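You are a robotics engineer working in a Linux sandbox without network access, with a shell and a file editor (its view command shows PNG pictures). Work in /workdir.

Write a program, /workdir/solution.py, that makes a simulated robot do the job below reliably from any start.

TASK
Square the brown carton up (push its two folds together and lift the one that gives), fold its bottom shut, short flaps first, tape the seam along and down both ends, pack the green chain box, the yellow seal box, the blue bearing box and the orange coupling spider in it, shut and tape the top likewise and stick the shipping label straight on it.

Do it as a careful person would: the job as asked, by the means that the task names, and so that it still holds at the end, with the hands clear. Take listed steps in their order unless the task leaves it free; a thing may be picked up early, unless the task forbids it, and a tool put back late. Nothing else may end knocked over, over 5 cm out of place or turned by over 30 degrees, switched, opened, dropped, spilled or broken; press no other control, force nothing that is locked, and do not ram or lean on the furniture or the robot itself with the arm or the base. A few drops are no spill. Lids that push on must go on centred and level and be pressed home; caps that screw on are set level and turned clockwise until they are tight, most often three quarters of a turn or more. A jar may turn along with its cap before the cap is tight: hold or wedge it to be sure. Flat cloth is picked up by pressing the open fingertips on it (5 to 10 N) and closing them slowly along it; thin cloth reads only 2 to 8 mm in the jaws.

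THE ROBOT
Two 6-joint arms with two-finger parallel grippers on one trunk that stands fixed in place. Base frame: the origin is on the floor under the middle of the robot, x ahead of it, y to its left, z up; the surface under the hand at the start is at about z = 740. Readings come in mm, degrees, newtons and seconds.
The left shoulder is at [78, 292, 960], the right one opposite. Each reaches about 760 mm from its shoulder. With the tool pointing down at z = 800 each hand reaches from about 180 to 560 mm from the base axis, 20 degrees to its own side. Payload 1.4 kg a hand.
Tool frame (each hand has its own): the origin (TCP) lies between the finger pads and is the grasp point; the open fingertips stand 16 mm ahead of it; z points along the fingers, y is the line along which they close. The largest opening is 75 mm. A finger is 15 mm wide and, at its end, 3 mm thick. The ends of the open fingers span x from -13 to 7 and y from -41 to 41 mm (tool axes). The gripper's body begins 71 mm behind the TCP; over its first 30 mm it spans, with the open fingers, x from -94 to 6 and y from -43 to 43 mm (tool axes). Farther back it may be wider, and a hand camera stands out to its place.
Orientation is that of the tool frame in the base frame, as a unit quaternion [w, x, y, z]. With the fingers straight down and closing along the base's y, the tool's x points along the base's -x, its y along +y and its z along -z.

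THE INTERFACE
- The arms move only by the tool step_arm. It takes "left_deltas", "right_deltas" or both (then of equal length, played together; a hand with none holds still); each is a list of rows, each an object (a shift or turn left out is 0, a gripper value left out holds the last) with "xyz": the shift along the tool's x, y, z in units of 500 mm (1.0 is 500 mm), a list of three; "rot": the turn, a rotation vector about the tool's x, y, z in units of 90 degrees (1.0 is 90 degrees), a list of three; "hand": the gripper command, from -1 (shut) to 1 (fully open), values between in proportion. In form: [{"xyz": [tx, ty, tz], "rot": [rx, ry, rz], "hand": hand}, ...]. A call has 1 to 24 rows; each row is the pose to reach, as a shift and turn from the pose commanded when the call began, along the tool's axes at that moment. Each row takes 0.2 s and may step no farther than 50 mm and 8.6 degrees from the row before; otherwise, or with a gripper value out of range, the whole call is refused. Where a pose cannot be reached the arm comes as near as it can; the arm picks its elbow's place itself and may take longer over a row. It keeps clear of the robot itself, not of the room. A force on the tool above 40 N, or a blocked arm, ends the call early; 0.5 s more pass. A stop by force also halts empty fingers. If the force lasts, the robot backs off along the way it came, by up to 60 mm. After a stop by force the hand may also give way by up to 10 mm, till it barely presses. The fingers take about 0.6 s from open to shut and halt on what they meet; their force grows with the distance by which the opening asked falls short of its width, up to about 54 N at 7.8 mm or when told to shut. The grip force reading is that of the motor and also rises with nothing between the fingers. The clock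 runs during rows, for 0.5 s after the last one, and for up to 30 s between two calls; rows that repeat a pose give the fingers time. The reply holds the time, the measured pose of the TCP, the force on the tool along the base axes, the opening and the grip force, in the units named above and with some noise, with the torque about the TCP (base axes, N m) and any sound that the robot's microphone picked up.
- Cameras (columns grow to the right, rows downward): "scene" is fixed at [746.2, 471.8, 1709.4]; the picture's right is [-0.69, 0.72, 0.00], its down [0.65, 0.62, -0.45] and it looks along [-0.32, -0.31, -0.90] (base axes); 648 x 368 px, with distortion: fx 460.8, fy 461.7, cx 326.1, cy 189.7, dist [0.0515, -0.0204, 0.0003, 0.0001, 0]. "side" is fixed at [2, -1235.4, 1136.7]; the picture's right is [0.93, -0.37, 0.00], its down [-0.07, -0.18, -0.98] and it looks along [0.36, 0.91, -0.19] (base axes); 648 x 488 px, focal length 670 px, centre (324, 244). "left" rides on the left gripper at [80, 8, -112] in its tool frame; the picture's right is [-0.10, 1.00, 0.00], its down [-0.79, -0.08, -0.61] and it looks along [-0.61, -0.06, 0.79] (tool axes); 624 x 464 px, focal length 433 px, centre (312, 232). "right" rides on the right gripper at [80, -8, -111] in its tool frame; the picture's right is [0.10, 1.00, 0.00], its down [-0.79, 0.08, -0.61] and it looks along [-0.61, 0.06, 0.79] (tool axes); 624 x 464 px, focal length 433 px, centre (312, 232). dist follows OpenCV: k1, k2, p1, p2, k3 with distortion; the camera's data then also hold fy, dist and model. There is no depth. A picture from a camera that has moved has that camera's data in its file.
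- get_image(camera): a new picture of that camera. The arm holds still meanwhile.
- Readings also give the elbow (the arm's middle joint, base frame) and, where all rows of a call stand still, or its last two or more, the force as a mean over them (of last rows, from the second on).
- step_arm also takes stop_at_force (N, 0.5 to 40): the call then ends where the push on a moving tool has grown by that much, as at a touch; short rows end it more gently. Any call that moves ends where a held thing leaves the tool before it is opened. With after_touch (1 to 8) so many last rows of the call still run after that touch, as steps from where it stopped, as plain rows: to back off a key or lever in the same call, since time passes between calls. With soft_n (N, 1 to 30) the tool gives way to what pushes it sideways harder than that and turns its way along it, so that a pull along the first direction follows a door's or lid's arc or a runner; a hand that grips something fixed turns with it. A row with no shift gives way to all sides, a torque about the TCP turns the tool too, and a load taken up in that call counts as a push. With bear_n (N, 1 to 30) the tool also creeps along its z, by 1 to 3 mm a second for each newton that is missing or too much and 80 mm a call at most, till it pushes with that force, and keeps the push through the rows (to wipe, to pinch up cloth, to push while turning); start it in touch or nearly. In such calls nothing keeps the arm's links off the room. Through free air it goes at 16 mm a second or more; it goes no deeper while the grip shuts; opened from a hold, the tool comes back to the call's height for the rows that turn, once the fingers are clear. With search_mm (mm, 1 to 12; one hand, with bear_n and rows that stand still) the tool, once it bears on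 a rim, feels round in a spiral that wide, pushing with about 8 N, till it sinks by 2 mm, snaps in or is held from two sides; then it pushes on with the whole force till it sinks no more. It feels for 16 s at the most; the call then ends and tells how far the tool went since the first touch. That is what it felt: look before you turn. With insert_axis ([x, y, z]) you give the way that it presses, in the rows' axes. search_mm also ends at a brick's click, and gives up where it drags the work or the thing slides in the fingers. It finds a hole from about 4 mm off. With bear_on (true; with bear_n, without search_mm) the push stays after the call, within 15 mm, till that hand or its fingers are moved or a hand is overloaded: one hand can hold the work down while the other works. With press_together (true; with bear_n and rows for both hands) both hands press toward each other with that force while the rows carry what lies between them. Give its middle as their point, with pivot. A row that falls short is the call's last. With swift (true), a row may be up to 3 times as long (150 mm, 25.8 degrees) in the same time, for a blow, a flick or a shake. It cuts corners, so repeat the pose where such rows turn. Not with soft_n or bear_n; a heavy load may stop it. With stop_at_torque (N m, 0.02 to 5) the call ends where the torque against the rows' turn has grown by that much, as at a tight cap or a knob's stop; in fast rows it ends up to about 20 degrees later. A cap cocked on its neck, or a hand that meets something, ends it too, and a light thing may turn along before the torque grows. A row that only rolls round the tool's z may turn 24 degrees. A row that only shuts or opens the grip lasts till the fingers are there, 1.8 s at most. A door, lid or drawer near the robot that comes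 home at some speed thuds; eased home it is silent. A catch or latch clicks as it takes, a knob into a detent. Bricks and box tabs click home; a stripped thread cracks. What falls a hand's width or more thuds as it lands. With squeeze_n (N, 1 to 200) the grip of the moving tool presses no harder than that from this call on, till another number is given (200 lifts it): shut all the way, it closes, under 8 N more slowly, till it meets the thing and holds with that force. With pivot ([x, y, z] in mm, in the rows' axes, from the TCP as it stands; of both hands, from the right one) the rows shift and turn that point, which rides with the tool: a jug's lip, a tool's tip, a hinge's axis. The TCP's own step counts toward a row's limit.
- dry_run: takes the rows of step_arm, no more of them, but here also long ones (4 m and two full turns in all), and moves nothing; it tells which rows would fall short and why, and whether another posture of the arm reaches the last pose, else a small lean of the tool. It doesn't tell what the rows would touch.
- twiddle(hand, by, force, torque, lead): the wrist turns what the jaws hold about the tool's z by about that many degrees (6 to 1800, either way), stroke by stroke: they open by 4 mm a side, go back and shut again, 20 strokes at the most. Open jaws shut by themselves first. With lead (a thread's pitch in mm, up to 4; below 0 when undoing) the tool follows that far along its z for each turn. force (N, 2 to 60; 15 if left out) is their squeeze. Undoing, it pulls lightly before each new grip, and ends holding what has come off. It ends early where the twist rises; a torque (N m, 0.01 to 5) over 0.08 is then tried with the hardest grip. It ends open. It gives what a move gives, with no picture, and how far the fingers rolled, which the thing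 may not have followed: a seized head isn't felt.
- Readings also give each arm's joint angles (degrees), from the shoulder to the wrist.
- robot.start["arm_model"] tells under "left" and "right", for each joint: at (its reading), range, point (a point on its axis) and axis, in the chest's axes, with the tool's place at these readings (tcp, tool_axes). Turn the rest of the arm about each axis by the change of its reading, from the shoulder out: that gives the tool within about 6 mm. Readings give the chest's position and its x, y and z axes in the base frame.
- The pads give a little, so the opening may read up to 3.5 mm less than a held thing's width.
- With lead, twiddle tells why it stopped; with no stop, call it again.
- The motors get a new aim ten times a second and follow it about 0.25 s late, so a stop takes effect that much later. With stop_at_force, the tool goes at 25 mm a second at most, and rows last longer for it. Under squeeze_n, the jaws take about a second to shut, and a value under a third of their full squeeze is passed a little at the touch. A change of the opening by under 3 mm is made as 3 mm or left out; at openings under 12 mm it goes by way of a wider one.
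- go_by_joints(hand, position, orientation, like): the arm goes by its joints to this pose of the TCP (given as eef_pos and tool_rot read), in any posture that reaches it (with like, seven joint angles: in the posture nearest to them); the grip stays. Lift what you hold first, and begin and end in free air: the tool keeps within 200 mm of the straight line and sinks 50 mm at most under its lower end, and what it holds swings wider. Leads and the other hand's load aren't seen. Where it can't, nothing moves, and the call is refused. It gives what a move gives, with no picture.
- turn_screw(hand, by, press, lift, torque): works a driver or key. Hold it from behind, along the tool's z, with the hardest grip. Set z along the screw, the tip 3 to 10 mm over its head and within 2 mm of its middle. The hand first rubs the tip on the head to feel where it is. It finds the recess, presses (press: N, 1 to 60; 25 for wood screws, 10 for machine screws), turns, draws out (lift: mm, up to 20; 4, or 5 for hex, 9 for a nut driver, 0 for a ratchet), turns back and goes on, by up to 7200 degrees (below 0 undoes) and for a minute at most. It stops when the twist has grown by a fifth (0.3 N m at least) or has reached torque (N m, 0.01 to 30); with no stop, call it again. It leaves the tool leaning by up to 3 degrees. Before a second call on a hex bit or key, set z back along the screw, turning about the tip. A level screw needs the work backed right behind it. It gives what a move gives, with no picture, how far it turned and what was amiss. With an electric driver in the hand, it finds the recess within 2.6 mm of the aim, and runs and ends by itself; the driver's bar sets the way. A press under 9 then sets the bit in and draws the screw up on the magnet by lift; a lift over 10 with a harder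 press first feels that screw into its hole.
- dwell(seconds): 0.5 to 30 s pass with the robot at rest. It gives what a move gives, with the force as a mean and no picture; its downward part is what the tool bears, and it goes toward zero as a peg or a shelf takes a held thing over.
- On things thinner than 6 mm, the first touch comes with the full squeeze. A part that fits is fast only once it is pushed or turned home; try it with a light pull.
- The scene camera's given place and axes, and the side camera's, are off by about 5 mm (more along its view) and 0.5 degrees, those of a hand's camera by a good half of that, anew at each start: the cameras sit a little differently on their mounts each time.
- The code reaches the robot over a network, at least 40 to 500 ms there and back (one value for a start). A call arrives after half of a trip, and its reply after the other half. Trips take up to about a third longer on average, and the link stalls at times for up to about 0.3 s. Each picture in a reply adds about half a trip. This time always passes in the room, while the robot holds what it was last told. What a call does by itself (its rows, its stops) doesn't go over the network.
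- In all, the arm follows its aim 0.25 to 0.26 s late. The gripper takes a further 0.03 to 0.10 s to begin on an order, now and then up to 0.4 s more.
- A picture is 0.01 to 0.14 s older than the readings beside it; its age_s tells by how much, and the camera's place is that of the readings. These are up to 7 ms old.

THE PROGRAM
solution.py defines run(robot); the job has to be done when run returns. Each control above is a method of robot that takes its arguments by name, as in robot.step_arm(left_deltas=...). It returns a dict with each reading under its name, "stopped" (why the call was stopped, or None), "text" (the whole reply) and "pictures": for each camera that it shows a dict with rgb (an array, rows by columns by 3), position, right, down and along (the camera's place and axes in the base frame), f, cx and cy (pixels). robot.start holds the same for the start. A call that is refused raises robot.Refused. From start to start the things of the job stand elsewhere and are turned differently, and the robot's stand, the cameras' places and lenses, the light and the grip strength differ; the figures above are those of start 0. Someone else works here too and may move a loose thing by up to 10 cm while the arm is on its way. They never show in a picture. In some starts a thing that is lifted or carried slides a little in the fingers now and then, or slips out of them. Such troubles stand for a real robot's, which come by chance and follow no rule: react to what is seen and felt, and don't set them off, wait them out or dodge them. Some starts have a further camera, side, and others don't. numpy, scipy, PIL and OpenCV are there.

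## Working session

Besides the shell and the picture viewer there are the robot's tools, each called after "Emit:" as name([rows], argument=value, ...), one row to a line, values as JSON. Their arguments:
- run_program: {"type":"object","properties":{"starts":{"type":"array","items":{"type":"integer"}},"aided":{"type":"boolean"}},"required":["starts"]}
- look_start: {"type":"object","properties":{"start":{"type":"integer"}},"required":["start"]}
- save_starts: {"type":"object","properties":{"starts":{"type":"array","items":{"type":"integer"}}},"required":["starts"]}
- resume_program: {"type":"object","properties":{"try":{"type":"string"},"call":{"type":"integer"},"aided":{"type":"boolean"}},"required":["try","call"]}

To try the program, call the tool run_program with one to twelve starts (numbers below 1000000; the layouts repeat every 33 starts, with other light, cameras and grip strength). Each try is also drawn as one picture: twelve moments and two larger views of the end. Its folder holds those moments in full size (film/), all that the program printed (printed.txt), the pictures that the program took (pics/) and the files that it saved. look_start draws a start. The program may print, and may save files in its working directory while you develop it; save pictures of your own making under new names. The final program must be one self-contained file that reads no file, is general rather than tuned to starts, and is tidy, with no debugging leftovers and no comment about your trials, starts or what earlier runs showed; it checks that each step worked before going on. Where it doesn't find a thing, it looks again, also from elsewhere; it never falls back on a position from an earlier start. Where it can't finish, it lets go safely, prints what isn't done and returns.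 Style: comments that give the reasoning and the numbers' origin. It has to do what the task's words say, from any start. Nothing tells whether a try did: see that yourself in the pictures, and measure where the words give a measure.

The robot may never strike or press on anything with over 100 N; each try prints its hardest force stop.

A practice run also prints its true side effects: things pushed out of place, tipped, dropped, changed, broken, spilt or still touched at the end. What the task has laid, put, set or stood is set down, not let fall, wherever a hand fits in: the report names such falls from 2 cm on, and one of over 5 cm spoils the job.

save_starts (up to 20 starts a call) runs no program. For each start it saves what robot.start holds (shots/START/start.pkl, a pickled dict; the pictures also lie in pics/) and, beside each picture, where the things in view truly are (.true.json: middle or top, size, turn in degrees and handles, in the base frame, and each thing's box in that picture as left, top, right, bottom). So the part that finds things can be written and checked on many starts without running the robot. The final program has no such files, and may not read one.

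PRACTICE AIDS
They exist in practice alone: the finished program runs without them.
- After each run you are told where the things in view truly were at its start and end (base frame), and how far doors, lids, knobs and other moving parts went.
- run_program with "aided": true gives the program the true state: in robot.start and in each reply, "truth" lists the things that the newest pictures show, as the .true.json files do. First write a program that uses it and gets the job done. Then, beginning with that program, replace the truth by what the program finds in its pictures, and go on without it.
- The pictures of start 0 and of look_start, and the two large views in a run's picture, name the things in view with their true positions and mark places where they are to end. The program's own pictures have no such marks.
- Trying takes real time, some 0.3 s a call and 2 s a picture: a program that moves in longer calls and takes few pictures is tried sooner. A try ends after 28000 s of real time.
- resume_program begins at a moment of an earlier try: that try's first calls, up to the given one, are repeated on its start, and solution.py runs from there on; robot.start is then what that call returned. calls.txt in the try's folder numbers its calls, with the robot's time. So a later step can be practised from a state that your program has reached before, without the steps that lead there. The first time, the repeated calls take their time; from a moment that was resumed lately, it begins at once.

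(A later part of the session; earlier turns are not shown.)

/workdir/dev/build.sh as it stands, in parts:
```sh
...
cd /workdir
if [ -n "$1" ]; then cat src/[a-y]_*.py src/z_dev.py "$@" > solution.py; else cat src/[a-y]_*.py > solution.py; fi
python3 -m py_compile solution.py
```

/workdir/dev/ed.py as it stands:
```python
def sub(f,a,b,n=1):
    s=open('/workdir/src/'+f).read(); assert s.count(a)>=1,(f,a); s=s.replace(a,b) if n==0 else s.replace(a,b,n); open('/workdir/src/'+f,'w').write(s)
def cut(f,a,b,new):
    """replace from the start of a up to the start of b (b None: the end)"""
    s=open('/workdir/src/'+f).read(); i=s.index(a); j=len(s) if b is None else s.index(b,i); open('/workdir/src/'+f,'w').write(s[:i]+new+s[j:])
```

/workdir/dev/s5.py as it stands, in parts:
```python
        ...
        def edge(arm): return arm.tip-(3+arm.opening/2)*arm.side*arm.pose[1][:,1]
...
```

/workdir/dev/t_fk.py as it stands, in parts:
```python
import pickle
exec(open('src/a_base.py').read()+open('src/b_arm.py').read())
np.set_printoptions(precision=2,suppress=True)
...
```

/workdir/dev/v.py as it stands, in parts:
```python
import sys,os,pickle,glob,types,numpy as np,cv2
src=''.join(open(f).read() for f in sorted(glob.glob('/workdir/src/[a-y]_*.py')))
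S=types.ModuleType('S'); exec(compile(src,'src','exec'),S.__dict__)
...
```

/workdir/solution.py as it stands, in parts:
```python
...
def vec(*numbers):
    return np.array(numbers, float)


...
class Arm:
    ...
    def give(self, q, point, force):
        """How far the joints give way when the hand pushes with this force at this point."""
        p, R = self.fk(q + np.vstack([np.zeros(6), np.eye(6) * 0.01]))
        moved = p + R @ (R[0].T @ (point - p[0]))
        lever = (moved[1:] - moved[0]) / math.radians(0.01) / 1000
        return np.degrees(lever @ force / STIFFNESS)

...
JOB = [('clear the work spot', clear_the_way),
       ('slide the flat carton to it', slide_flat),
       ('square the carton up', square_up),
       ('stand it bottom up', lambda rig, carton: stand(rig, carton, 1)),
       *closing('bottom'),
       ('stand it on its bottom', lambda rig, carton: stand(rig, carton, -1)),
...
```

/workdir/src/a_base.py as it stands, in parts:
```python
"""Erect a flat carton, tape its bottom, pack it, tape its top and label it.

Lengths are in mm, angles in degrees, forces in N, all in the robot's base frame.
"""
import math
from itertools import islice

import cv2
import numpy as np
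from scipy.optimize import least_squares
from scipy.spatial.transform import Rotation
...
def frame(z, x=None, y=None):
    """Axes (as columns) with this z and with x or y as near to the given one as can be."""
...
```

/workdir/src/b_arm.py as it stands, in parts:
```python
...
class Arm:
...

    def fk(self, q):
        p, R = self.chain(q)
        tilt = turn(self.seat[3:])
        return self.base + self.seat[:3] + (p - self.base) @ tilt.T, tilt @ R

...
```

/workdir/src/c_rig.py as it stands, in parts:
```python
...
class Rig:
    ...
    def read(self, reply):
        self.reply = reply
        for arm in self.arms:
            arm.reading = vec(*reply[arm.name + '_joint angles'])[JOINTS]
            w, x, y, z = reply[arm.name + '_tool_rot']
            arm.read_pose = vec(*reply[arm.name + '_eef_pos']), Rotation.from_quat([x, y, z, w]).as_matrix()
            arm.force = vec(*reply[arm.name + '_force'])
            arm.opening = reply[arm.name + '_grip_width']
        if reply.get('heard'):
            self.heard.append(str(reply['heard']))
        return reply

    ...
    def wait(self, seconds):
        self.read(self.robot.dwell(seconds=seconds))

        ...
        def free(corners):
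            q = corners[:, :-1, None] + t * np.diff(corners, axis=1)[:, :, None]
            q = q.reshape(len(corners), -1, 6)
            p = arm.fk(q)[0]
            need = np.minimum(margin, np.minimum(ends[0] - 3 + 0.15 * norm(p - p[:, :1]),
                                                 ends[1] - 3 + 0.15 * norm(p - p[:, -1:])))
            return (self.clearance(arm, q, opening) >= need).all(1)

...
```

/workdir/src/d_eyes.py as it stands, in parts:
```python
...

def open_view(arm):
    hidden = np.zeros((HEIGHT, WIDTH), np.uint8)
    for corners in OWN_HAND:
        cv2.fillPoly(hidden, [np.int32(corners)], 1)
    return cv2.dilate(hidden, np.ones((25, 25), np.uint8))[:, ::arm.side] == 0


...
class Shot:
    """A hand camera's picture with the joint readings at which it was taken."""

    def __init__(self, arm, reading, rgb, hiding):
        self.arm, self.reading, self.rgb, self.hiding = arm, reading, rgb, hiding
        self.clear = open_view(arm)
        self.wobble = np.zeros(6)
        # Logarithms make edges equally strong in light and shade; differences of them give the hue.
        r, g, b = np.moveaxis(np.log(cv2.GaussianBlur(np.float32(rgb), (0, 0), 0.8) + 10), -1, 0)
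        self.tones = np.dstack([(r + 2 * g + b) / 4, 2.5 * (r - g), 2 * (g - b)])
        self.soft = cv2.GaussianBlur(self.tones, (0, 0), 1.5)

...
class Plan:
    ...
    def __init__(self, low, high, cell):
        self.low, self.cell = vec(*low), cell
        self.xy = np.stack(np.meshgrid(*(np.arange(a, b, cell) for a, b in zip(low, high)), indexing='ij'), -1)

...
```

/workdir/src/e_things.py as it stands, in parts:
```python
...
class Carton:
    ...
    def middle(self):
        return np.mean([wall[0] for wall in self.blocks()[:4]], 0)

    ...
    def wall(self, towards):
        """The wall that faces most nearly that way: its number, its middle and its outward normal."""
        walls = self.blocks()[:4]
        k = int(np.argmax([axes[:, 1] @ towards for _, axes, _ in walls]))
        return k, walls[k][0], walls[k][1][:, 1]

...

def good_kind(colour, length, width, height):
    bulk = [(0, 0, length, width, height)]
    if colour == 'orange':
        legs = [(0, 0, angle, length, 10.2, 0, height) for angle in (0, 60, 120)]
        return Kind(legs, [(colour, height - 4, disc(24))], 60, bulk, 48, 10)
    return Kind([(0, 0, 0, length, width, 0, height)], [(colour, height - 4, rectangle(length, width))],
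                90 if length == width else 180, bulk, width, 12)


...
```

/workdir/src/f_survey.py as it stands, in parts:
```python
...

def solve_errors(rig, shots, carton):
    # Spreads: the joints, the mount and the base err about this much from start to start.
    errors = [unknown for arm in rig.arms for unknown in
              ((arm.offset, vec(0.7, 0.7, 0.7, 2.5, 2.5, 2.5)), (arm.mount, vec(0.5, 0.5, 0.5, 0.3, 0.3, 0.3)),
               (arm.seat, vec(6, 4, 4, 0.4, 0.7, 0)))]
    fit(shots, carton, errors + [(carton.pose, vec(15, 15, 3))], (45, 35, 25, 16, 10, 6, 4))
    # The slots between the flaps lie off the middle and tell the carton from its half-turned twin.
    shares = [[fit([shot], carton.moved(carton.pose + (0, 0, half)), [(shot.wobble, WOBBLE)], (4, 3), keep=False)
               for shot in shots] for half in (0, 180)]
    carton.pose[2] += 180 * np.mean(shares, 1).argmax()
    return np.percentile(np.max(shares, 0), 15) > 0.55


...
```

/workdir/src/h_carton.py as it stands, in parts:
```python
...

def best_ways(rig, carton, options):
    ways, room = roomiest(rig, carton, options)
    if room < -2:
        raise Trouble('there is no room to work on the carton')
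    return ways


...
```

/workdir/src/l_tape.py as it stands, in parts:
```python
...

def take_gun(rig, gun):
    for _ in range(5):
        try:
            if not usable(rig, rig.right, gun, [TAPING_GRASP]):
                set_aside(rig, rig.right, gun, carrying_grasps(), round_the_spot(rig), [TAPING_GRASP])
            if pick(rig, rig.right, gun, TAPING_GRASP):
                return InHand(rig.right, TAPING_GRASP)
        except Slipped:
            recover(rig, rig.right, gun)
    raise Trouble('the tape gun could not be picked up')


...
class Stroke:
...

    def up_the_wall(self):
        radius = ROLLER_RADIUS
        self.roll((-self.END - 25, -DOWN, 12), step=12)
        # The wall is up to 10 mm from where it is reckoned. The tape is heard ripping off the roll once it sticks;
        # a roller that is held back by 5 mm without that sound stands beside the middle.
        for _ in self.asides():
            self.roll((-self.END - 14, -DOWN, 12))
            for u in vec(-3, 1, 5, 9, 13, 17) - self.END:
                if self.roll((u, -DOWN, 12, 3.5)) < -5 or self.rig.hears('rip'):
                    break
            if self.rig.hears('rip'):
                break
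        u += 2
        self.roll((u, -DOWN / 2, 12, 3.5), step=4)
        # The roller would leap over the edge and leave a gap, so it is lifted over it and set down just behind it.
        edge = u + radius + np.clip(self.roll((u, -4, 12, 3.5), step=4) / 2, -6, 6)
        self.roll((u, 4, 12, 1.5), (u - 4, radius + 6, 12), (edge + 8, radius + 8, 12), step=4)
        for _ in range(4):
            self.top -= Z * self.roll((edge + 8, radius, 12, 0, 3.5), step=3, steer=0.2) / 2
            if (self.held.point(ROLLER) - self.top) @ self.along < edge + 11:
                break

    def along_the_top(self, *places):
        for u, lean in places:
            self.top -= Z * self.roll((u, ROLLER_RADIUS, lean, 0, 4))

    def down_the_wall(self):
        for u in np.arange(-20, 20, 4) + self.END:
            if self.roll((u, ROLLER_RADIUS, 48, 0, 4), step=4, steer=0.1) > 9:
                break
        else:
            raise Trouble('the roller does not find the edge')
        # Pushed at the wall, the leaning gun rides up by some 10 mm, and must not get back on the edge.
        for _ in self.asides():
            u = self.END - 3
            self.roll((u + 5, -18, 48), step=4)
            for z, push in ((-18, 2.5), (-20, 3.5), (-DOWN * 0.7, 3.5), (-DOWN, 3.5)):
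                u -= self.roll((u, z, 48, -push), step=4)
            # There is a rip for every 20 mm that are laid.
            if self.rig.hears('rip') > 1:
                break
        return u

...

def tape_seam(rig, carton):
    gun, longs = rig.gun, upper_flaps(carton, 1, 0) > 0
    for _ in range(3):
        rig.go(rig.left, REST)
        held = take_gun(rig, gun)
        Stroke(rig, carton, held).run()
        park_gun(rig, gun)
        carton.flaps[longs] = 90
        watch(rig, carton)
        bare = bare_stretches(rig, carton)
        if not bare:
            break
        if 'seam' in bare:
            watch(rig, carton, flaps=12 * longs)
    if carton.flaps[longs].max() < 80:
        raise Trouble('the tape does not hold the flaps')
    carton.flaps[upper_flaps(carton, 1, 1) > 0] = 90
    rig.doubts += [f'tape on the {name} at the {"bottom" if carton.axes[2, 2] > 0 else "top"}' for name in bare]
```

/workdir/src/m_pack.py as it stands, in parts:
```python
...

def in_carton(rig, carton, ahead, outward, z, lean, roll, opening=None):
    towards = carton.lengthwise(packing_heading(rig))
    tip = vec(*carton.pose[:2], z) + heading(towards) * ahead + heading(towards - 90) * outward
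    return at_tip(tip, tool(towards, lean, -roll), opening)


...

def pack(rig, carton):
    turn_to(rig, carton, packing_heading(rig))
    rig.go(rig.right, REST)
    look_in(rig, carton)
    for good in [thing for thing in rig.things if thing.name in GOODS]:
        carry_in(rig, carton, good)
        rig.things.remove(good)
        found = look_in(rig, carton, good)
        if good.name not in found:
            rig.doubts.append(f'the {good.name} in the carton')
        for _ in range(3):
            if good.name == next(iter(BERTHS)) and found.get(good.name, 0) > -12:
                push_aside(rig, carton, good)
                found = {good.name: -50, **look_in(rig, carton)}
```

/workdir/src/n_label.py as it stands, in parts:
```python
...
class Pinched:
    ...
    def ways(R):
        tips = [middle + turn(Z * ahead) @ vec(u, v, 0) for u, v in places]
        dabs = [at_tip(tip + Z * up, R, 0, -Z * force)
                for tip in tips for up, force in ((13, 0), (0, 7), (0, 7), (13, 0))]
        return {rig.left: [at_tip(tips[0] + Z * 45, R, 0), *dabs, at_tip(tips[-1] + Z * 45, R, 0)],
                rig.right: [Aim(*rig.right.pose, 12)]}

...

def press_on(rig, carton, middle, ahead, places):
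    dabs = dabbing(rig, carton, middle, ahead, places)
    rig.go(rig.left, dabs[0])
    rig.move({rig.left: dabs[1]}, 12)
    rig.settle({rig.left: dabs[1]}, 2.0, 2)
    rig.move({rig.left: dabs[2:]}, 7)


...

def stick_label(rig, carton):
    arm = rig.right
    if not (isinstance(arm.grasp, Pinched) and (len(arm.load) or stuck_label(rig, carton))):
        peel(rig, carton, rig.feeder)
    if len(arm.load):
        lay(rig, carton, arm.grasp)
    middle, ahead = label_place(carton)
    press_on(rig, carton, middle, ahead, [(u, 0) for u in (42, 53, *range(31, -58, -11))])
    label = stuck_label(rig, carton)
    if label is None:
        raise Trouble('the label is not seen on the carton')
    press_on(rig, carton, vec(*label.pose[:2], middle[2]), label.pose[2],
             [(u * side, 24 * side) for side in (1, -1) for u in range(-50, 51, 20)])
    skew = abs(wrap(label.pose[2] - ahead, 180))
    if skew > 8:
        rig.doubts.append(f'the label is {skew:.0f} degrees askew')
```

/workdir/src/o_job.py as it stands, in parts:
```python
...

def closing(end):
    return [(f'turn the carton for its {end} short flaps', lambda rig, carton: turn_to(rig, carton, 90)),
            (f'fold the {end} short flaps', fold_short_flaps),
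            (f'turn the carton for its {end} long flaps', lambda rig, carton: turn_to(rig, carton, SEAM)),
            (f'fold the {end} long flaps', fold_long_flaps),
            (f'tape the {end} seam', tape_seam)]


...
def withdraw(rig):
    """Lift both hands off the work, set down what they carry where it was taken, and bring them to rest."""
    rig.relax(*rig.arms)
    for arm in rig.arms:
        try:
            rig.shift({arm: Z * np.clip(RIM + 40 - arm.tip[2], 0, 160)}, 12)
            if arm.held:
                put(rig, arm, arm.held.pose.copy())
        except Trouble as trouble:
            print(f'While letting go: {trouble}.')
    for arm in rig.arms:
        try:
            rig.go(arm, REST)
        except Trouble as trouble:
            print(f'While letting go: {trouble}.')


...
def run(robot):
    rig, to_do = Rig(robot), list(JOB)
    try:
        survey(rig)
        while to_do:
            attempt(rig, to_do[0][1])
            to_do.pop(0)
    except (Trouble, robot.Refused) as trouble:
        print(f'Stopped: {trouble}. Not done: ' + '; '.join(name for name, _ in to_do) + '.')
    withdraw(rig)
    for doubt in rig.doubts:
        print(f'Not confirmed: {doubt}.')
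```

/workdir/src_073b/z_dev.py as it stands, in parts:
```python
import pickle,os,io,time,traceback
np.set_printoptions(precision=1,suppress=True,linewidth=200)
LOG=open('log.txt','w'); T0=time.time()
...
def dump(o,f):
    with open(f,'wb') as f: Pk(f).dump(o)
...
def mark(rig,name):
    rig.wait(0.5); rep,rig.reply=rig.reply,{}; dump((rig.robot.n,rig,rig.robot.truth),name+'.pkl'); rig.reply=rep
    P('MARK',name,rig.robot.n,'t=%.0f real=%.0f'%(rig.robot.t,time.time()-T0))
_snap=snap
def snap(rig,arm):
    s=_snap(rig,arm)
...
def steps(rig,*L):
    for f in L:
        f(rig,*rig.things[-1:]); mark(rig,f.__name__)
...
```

```bash
cd /workdir && cat > /tmp/tidy2.py <<'E'
import sys,glob,re; sys.path.insert(0,'dev')
from ed import *
sub('d_eyes.py','self.arm, self.reading, self.rgb, self.hiding = arm, reading, rgb, hiding','self.arm, self.reading, self.hiding = arm, reading, hiding')
sub('d_eyes.py','''"""A hand camera's picture with the joint readings at which it was taken."""''','''"""A hand camera's picture, the joint readings at which it was taken, and balls round the other arm then."""''')
sub('d_eyes.py','self.low, self.cell = vec(*low), cell','self.cell = cell')
sub('c_rig.py','''        self.reply = reply
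''','''        """Take both arms' readings and the sounds from a reply."""
''')
def doc(f,head,text):
    ind=' '*(len(head)-len(head.lstrip())+4)
    sub(f,head+'\n',head+'\n'+ind+'"""'+text+'"""\n')
doc('b_arm.py','    def fk(self, q):','The true TCP and tool axes for one posture or many.')
doc('d_eyes.py','def open_view(arm):',"The pixels of a hand's picture that its own fingers leave free.")
doc('f_survey.py','def solve_errors(rig, shots, carton):',"Fit the arms' errors and the carton's pose to the shots together. True if nearly all of them then agree.")
doc('h_carton.py','def best_ways(rig, carton, options):',"The roomiest ways. The balls round the hands are generous, so an overlap of 2 mm is still free.")
doc('l_tape.py','def take_gun(rig, gun):',"Pick the gun up for taping, after laying it elsewhere if that grasp cannot be made where it lies.")
doc('l_tape.py','    def up_the_wall(self):',"Start the tape low on the far end wall, and bring it up and over the edge.")
doc('l_tape.py','    def along_the_top(self, *places):',"Roll along the seam, following the top's height.")
doc('l_tape.py','    def down_the_wall(self):',"Roll on till the roller drops over the near edge, and then down that wall. Returns its `u` there.")
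doc('l_tape.py','def tape_seam(rig, carton):',"Tape the upper seam and look at the strip; if a stretch is bare, lay another over it.")
doc('m_pack.py','def in_carton(rig, carton, ahead, outward, z, lean, roll, opening=None):',"An aim for the fingertips, from the open carton's middle: along it, and away from the left arm.")
doc('m_pack.py','def pack(rig, carton):',"Pack the goods in the task's order, looking into the carton after each.")
doc('n_label.py','def press_on(rig, carton, middle, ahead, places):',"Dab the label at these places, given along and across it from its middle.")
doc('n_label.py','def stick_label(rig, carton):',"Lay the label, press it on along its middle, see where it lies, and press its edges on.")
doc('o_job.py','def closing(end):',"The steps that shut and tape the end which is up.")
doc('e_things.py','def good_kind(colour, length, width, height):',"The spider is three crossed bars; the other goods are plain boxes, which a light grip does not crush.")
sub('o_job.py','''        except Trouble as trouble:
            if not tries_left:''','''        except (Trouble, rig.robot.Refused) as trouble:
            if not tries_left:''')
sub('o_job.py','''        except Trouble as trouble:
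            print(f'While letting go''','''        except (Trouble, rig.robot.Refused) as trouble:
            print(f'While letting go''',0)
sub('o_job.py','''    except (Trouble, robot.Refused) as trouble:
''','''    except Exception as trouble:    # whatever ends the job early, the hands must still let go
''')
sub('z_dev.py','''    rig.wait(0.5); rep,rig.reply=rig.reply,{}; dump((rig.robot.n,rig,rig.robot.truth),name+'.pkl'); rig.reply=rep''','''    rig.wait(0.5); dump((rig.robot.n,rig,rig.robot.truth),name+'.pkl')''')
sub('z_dev.py','''_snap=snap
''','''_snap=snap; _si=Shot.__init__
def _init(s,arm,reading,rgb,hiding): _si(s,arm,reading,rgb,hiding); s.rgb=rgb
Shot.__init__=_init
''')
for f in sorted(glob.glob('src/[a-y]_*.py')):
    s=open(f).read().strip('\n')+'\n'
    open(f,'w').write(s if 'a_base' in f else '\n\n'+s)
s=open('dev/v.py').read()
s=s.replace("np.set_printoptions","_si=S.Shot.__init__\ndef _init(s,arm,reading,rgb,hiding): _si(s,arm,reading,rgb,hiding); s.rgb=rgb\nS.Shot.__init__=_init\nnp.set_printoptions",1); open('dev/v.py','w').write(s)
E
python3 /tmp/tidy2.py; dev/build.sh; awk 'length>120{n++} END{print n+0, NR}' solution.py; grep -n "^# ---" solution.py; grep -n -i "start\b\|starts\|trial\|run\b\|runs\b" solution.py | grep -i '#\|"""' | cut -c1-160
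```

```text
0 2590
25:# ------------------------------------------------------------------ geometry
89:# ---------------------------------------------------------------------- arms
223:# -------------------------------------------------------------------- motion
476:# ------------------------------------------------------------------ pictures
796:# -------------------------------------------------------------------- things
1017:# -------------------------------------------------------------------- survey
1195:# -------------------------------------------------------- moving loose things
1418:# ------------------------------------------------------- squaring and turning
1933:# -------------------------------------------------------------------- taping
2193:# ------------------------------------------------------------------- packing
2314:# ----------------------------------------------------------------- labelling
2494:# ------------------------------------------------------------------- the job
91:# Link lengths and joint ranges as robot.start["arm_model"] gives them (its third joint is fixed).
805:    """Walls and flaps of a carton. Its x runs along the long walls and its z through the tube; `opened` is the
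825:    It starts flat, with its walls 2 degrees apart, as the folds do not shut quite."""
903:# The tape gun's x runs along its handle toward the roller, from the roll's middle; it lies on its steel plate.
940:# The feeder's origin is its label's middle, and its x runs from the label's free end to the stuck one.
1084:    # Spreads: the joints, the mount and the base err about this much from start to start.
1783:    """The left hand's way to take the standing carton by a flap that runs along a heading, and slide and spin it."""
2066:        """Start the tape low on the far end wall, and bring it up and over the edge."""
2566:    """Do a step. Each one starts from what is seen, so after trouble it can be begun anew."""
```

```bash
cd /workdir && python3 - <<'E'
import sys; sys.path.insert(0,'dev')
from ed import *
cut('a_base.py','"""Erect','import math','''"""Erect a flat carton, tape its bottom, pack it, tape its top and label it.

The arms' readings are off by some degrees, so both arms are first calibrated on pictures of the flat carton. From
then on everything is found with the hand cameras, by fitting block models to the edges in their pictures. The joints
are soft: a push is made by commanding the hand beyond its aim by as much as the joints will give. The carton is
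worked on at one spot that both hands reach, and is looked at after every step; JOB, at the end, lists the steps.

Lengths are in mm, angles in degrees, forces in N, all in the robot's base frame.
"""
''')
def head(t): return '# '+'-'*(76-len(t))+' '+t
sub('h_carton.py','# ------------------------------------------------------- squaring and turning',head('watching and sliding the carton'))
sub('f_survey.py','err about this much from start to start.','may err about this much.')
for f,t in (('i_square.py','squaring up'),('j_tip.py','turning over'),('k_flaps.py','flaps')):
    s=open('src/'+f).read(); open('src/'+f,'w').write('\n\n'+head(t)+'\n\n'+s.lstrip('\n'))
E
dev/build.sh; grep -n "^# ---" solution.py | awk -F: '{print length($2)}' | sort -u; rm -rf src_076; cp -r src src_076; dev/build.sh dev/all.py
```

```text
77
78
79
```

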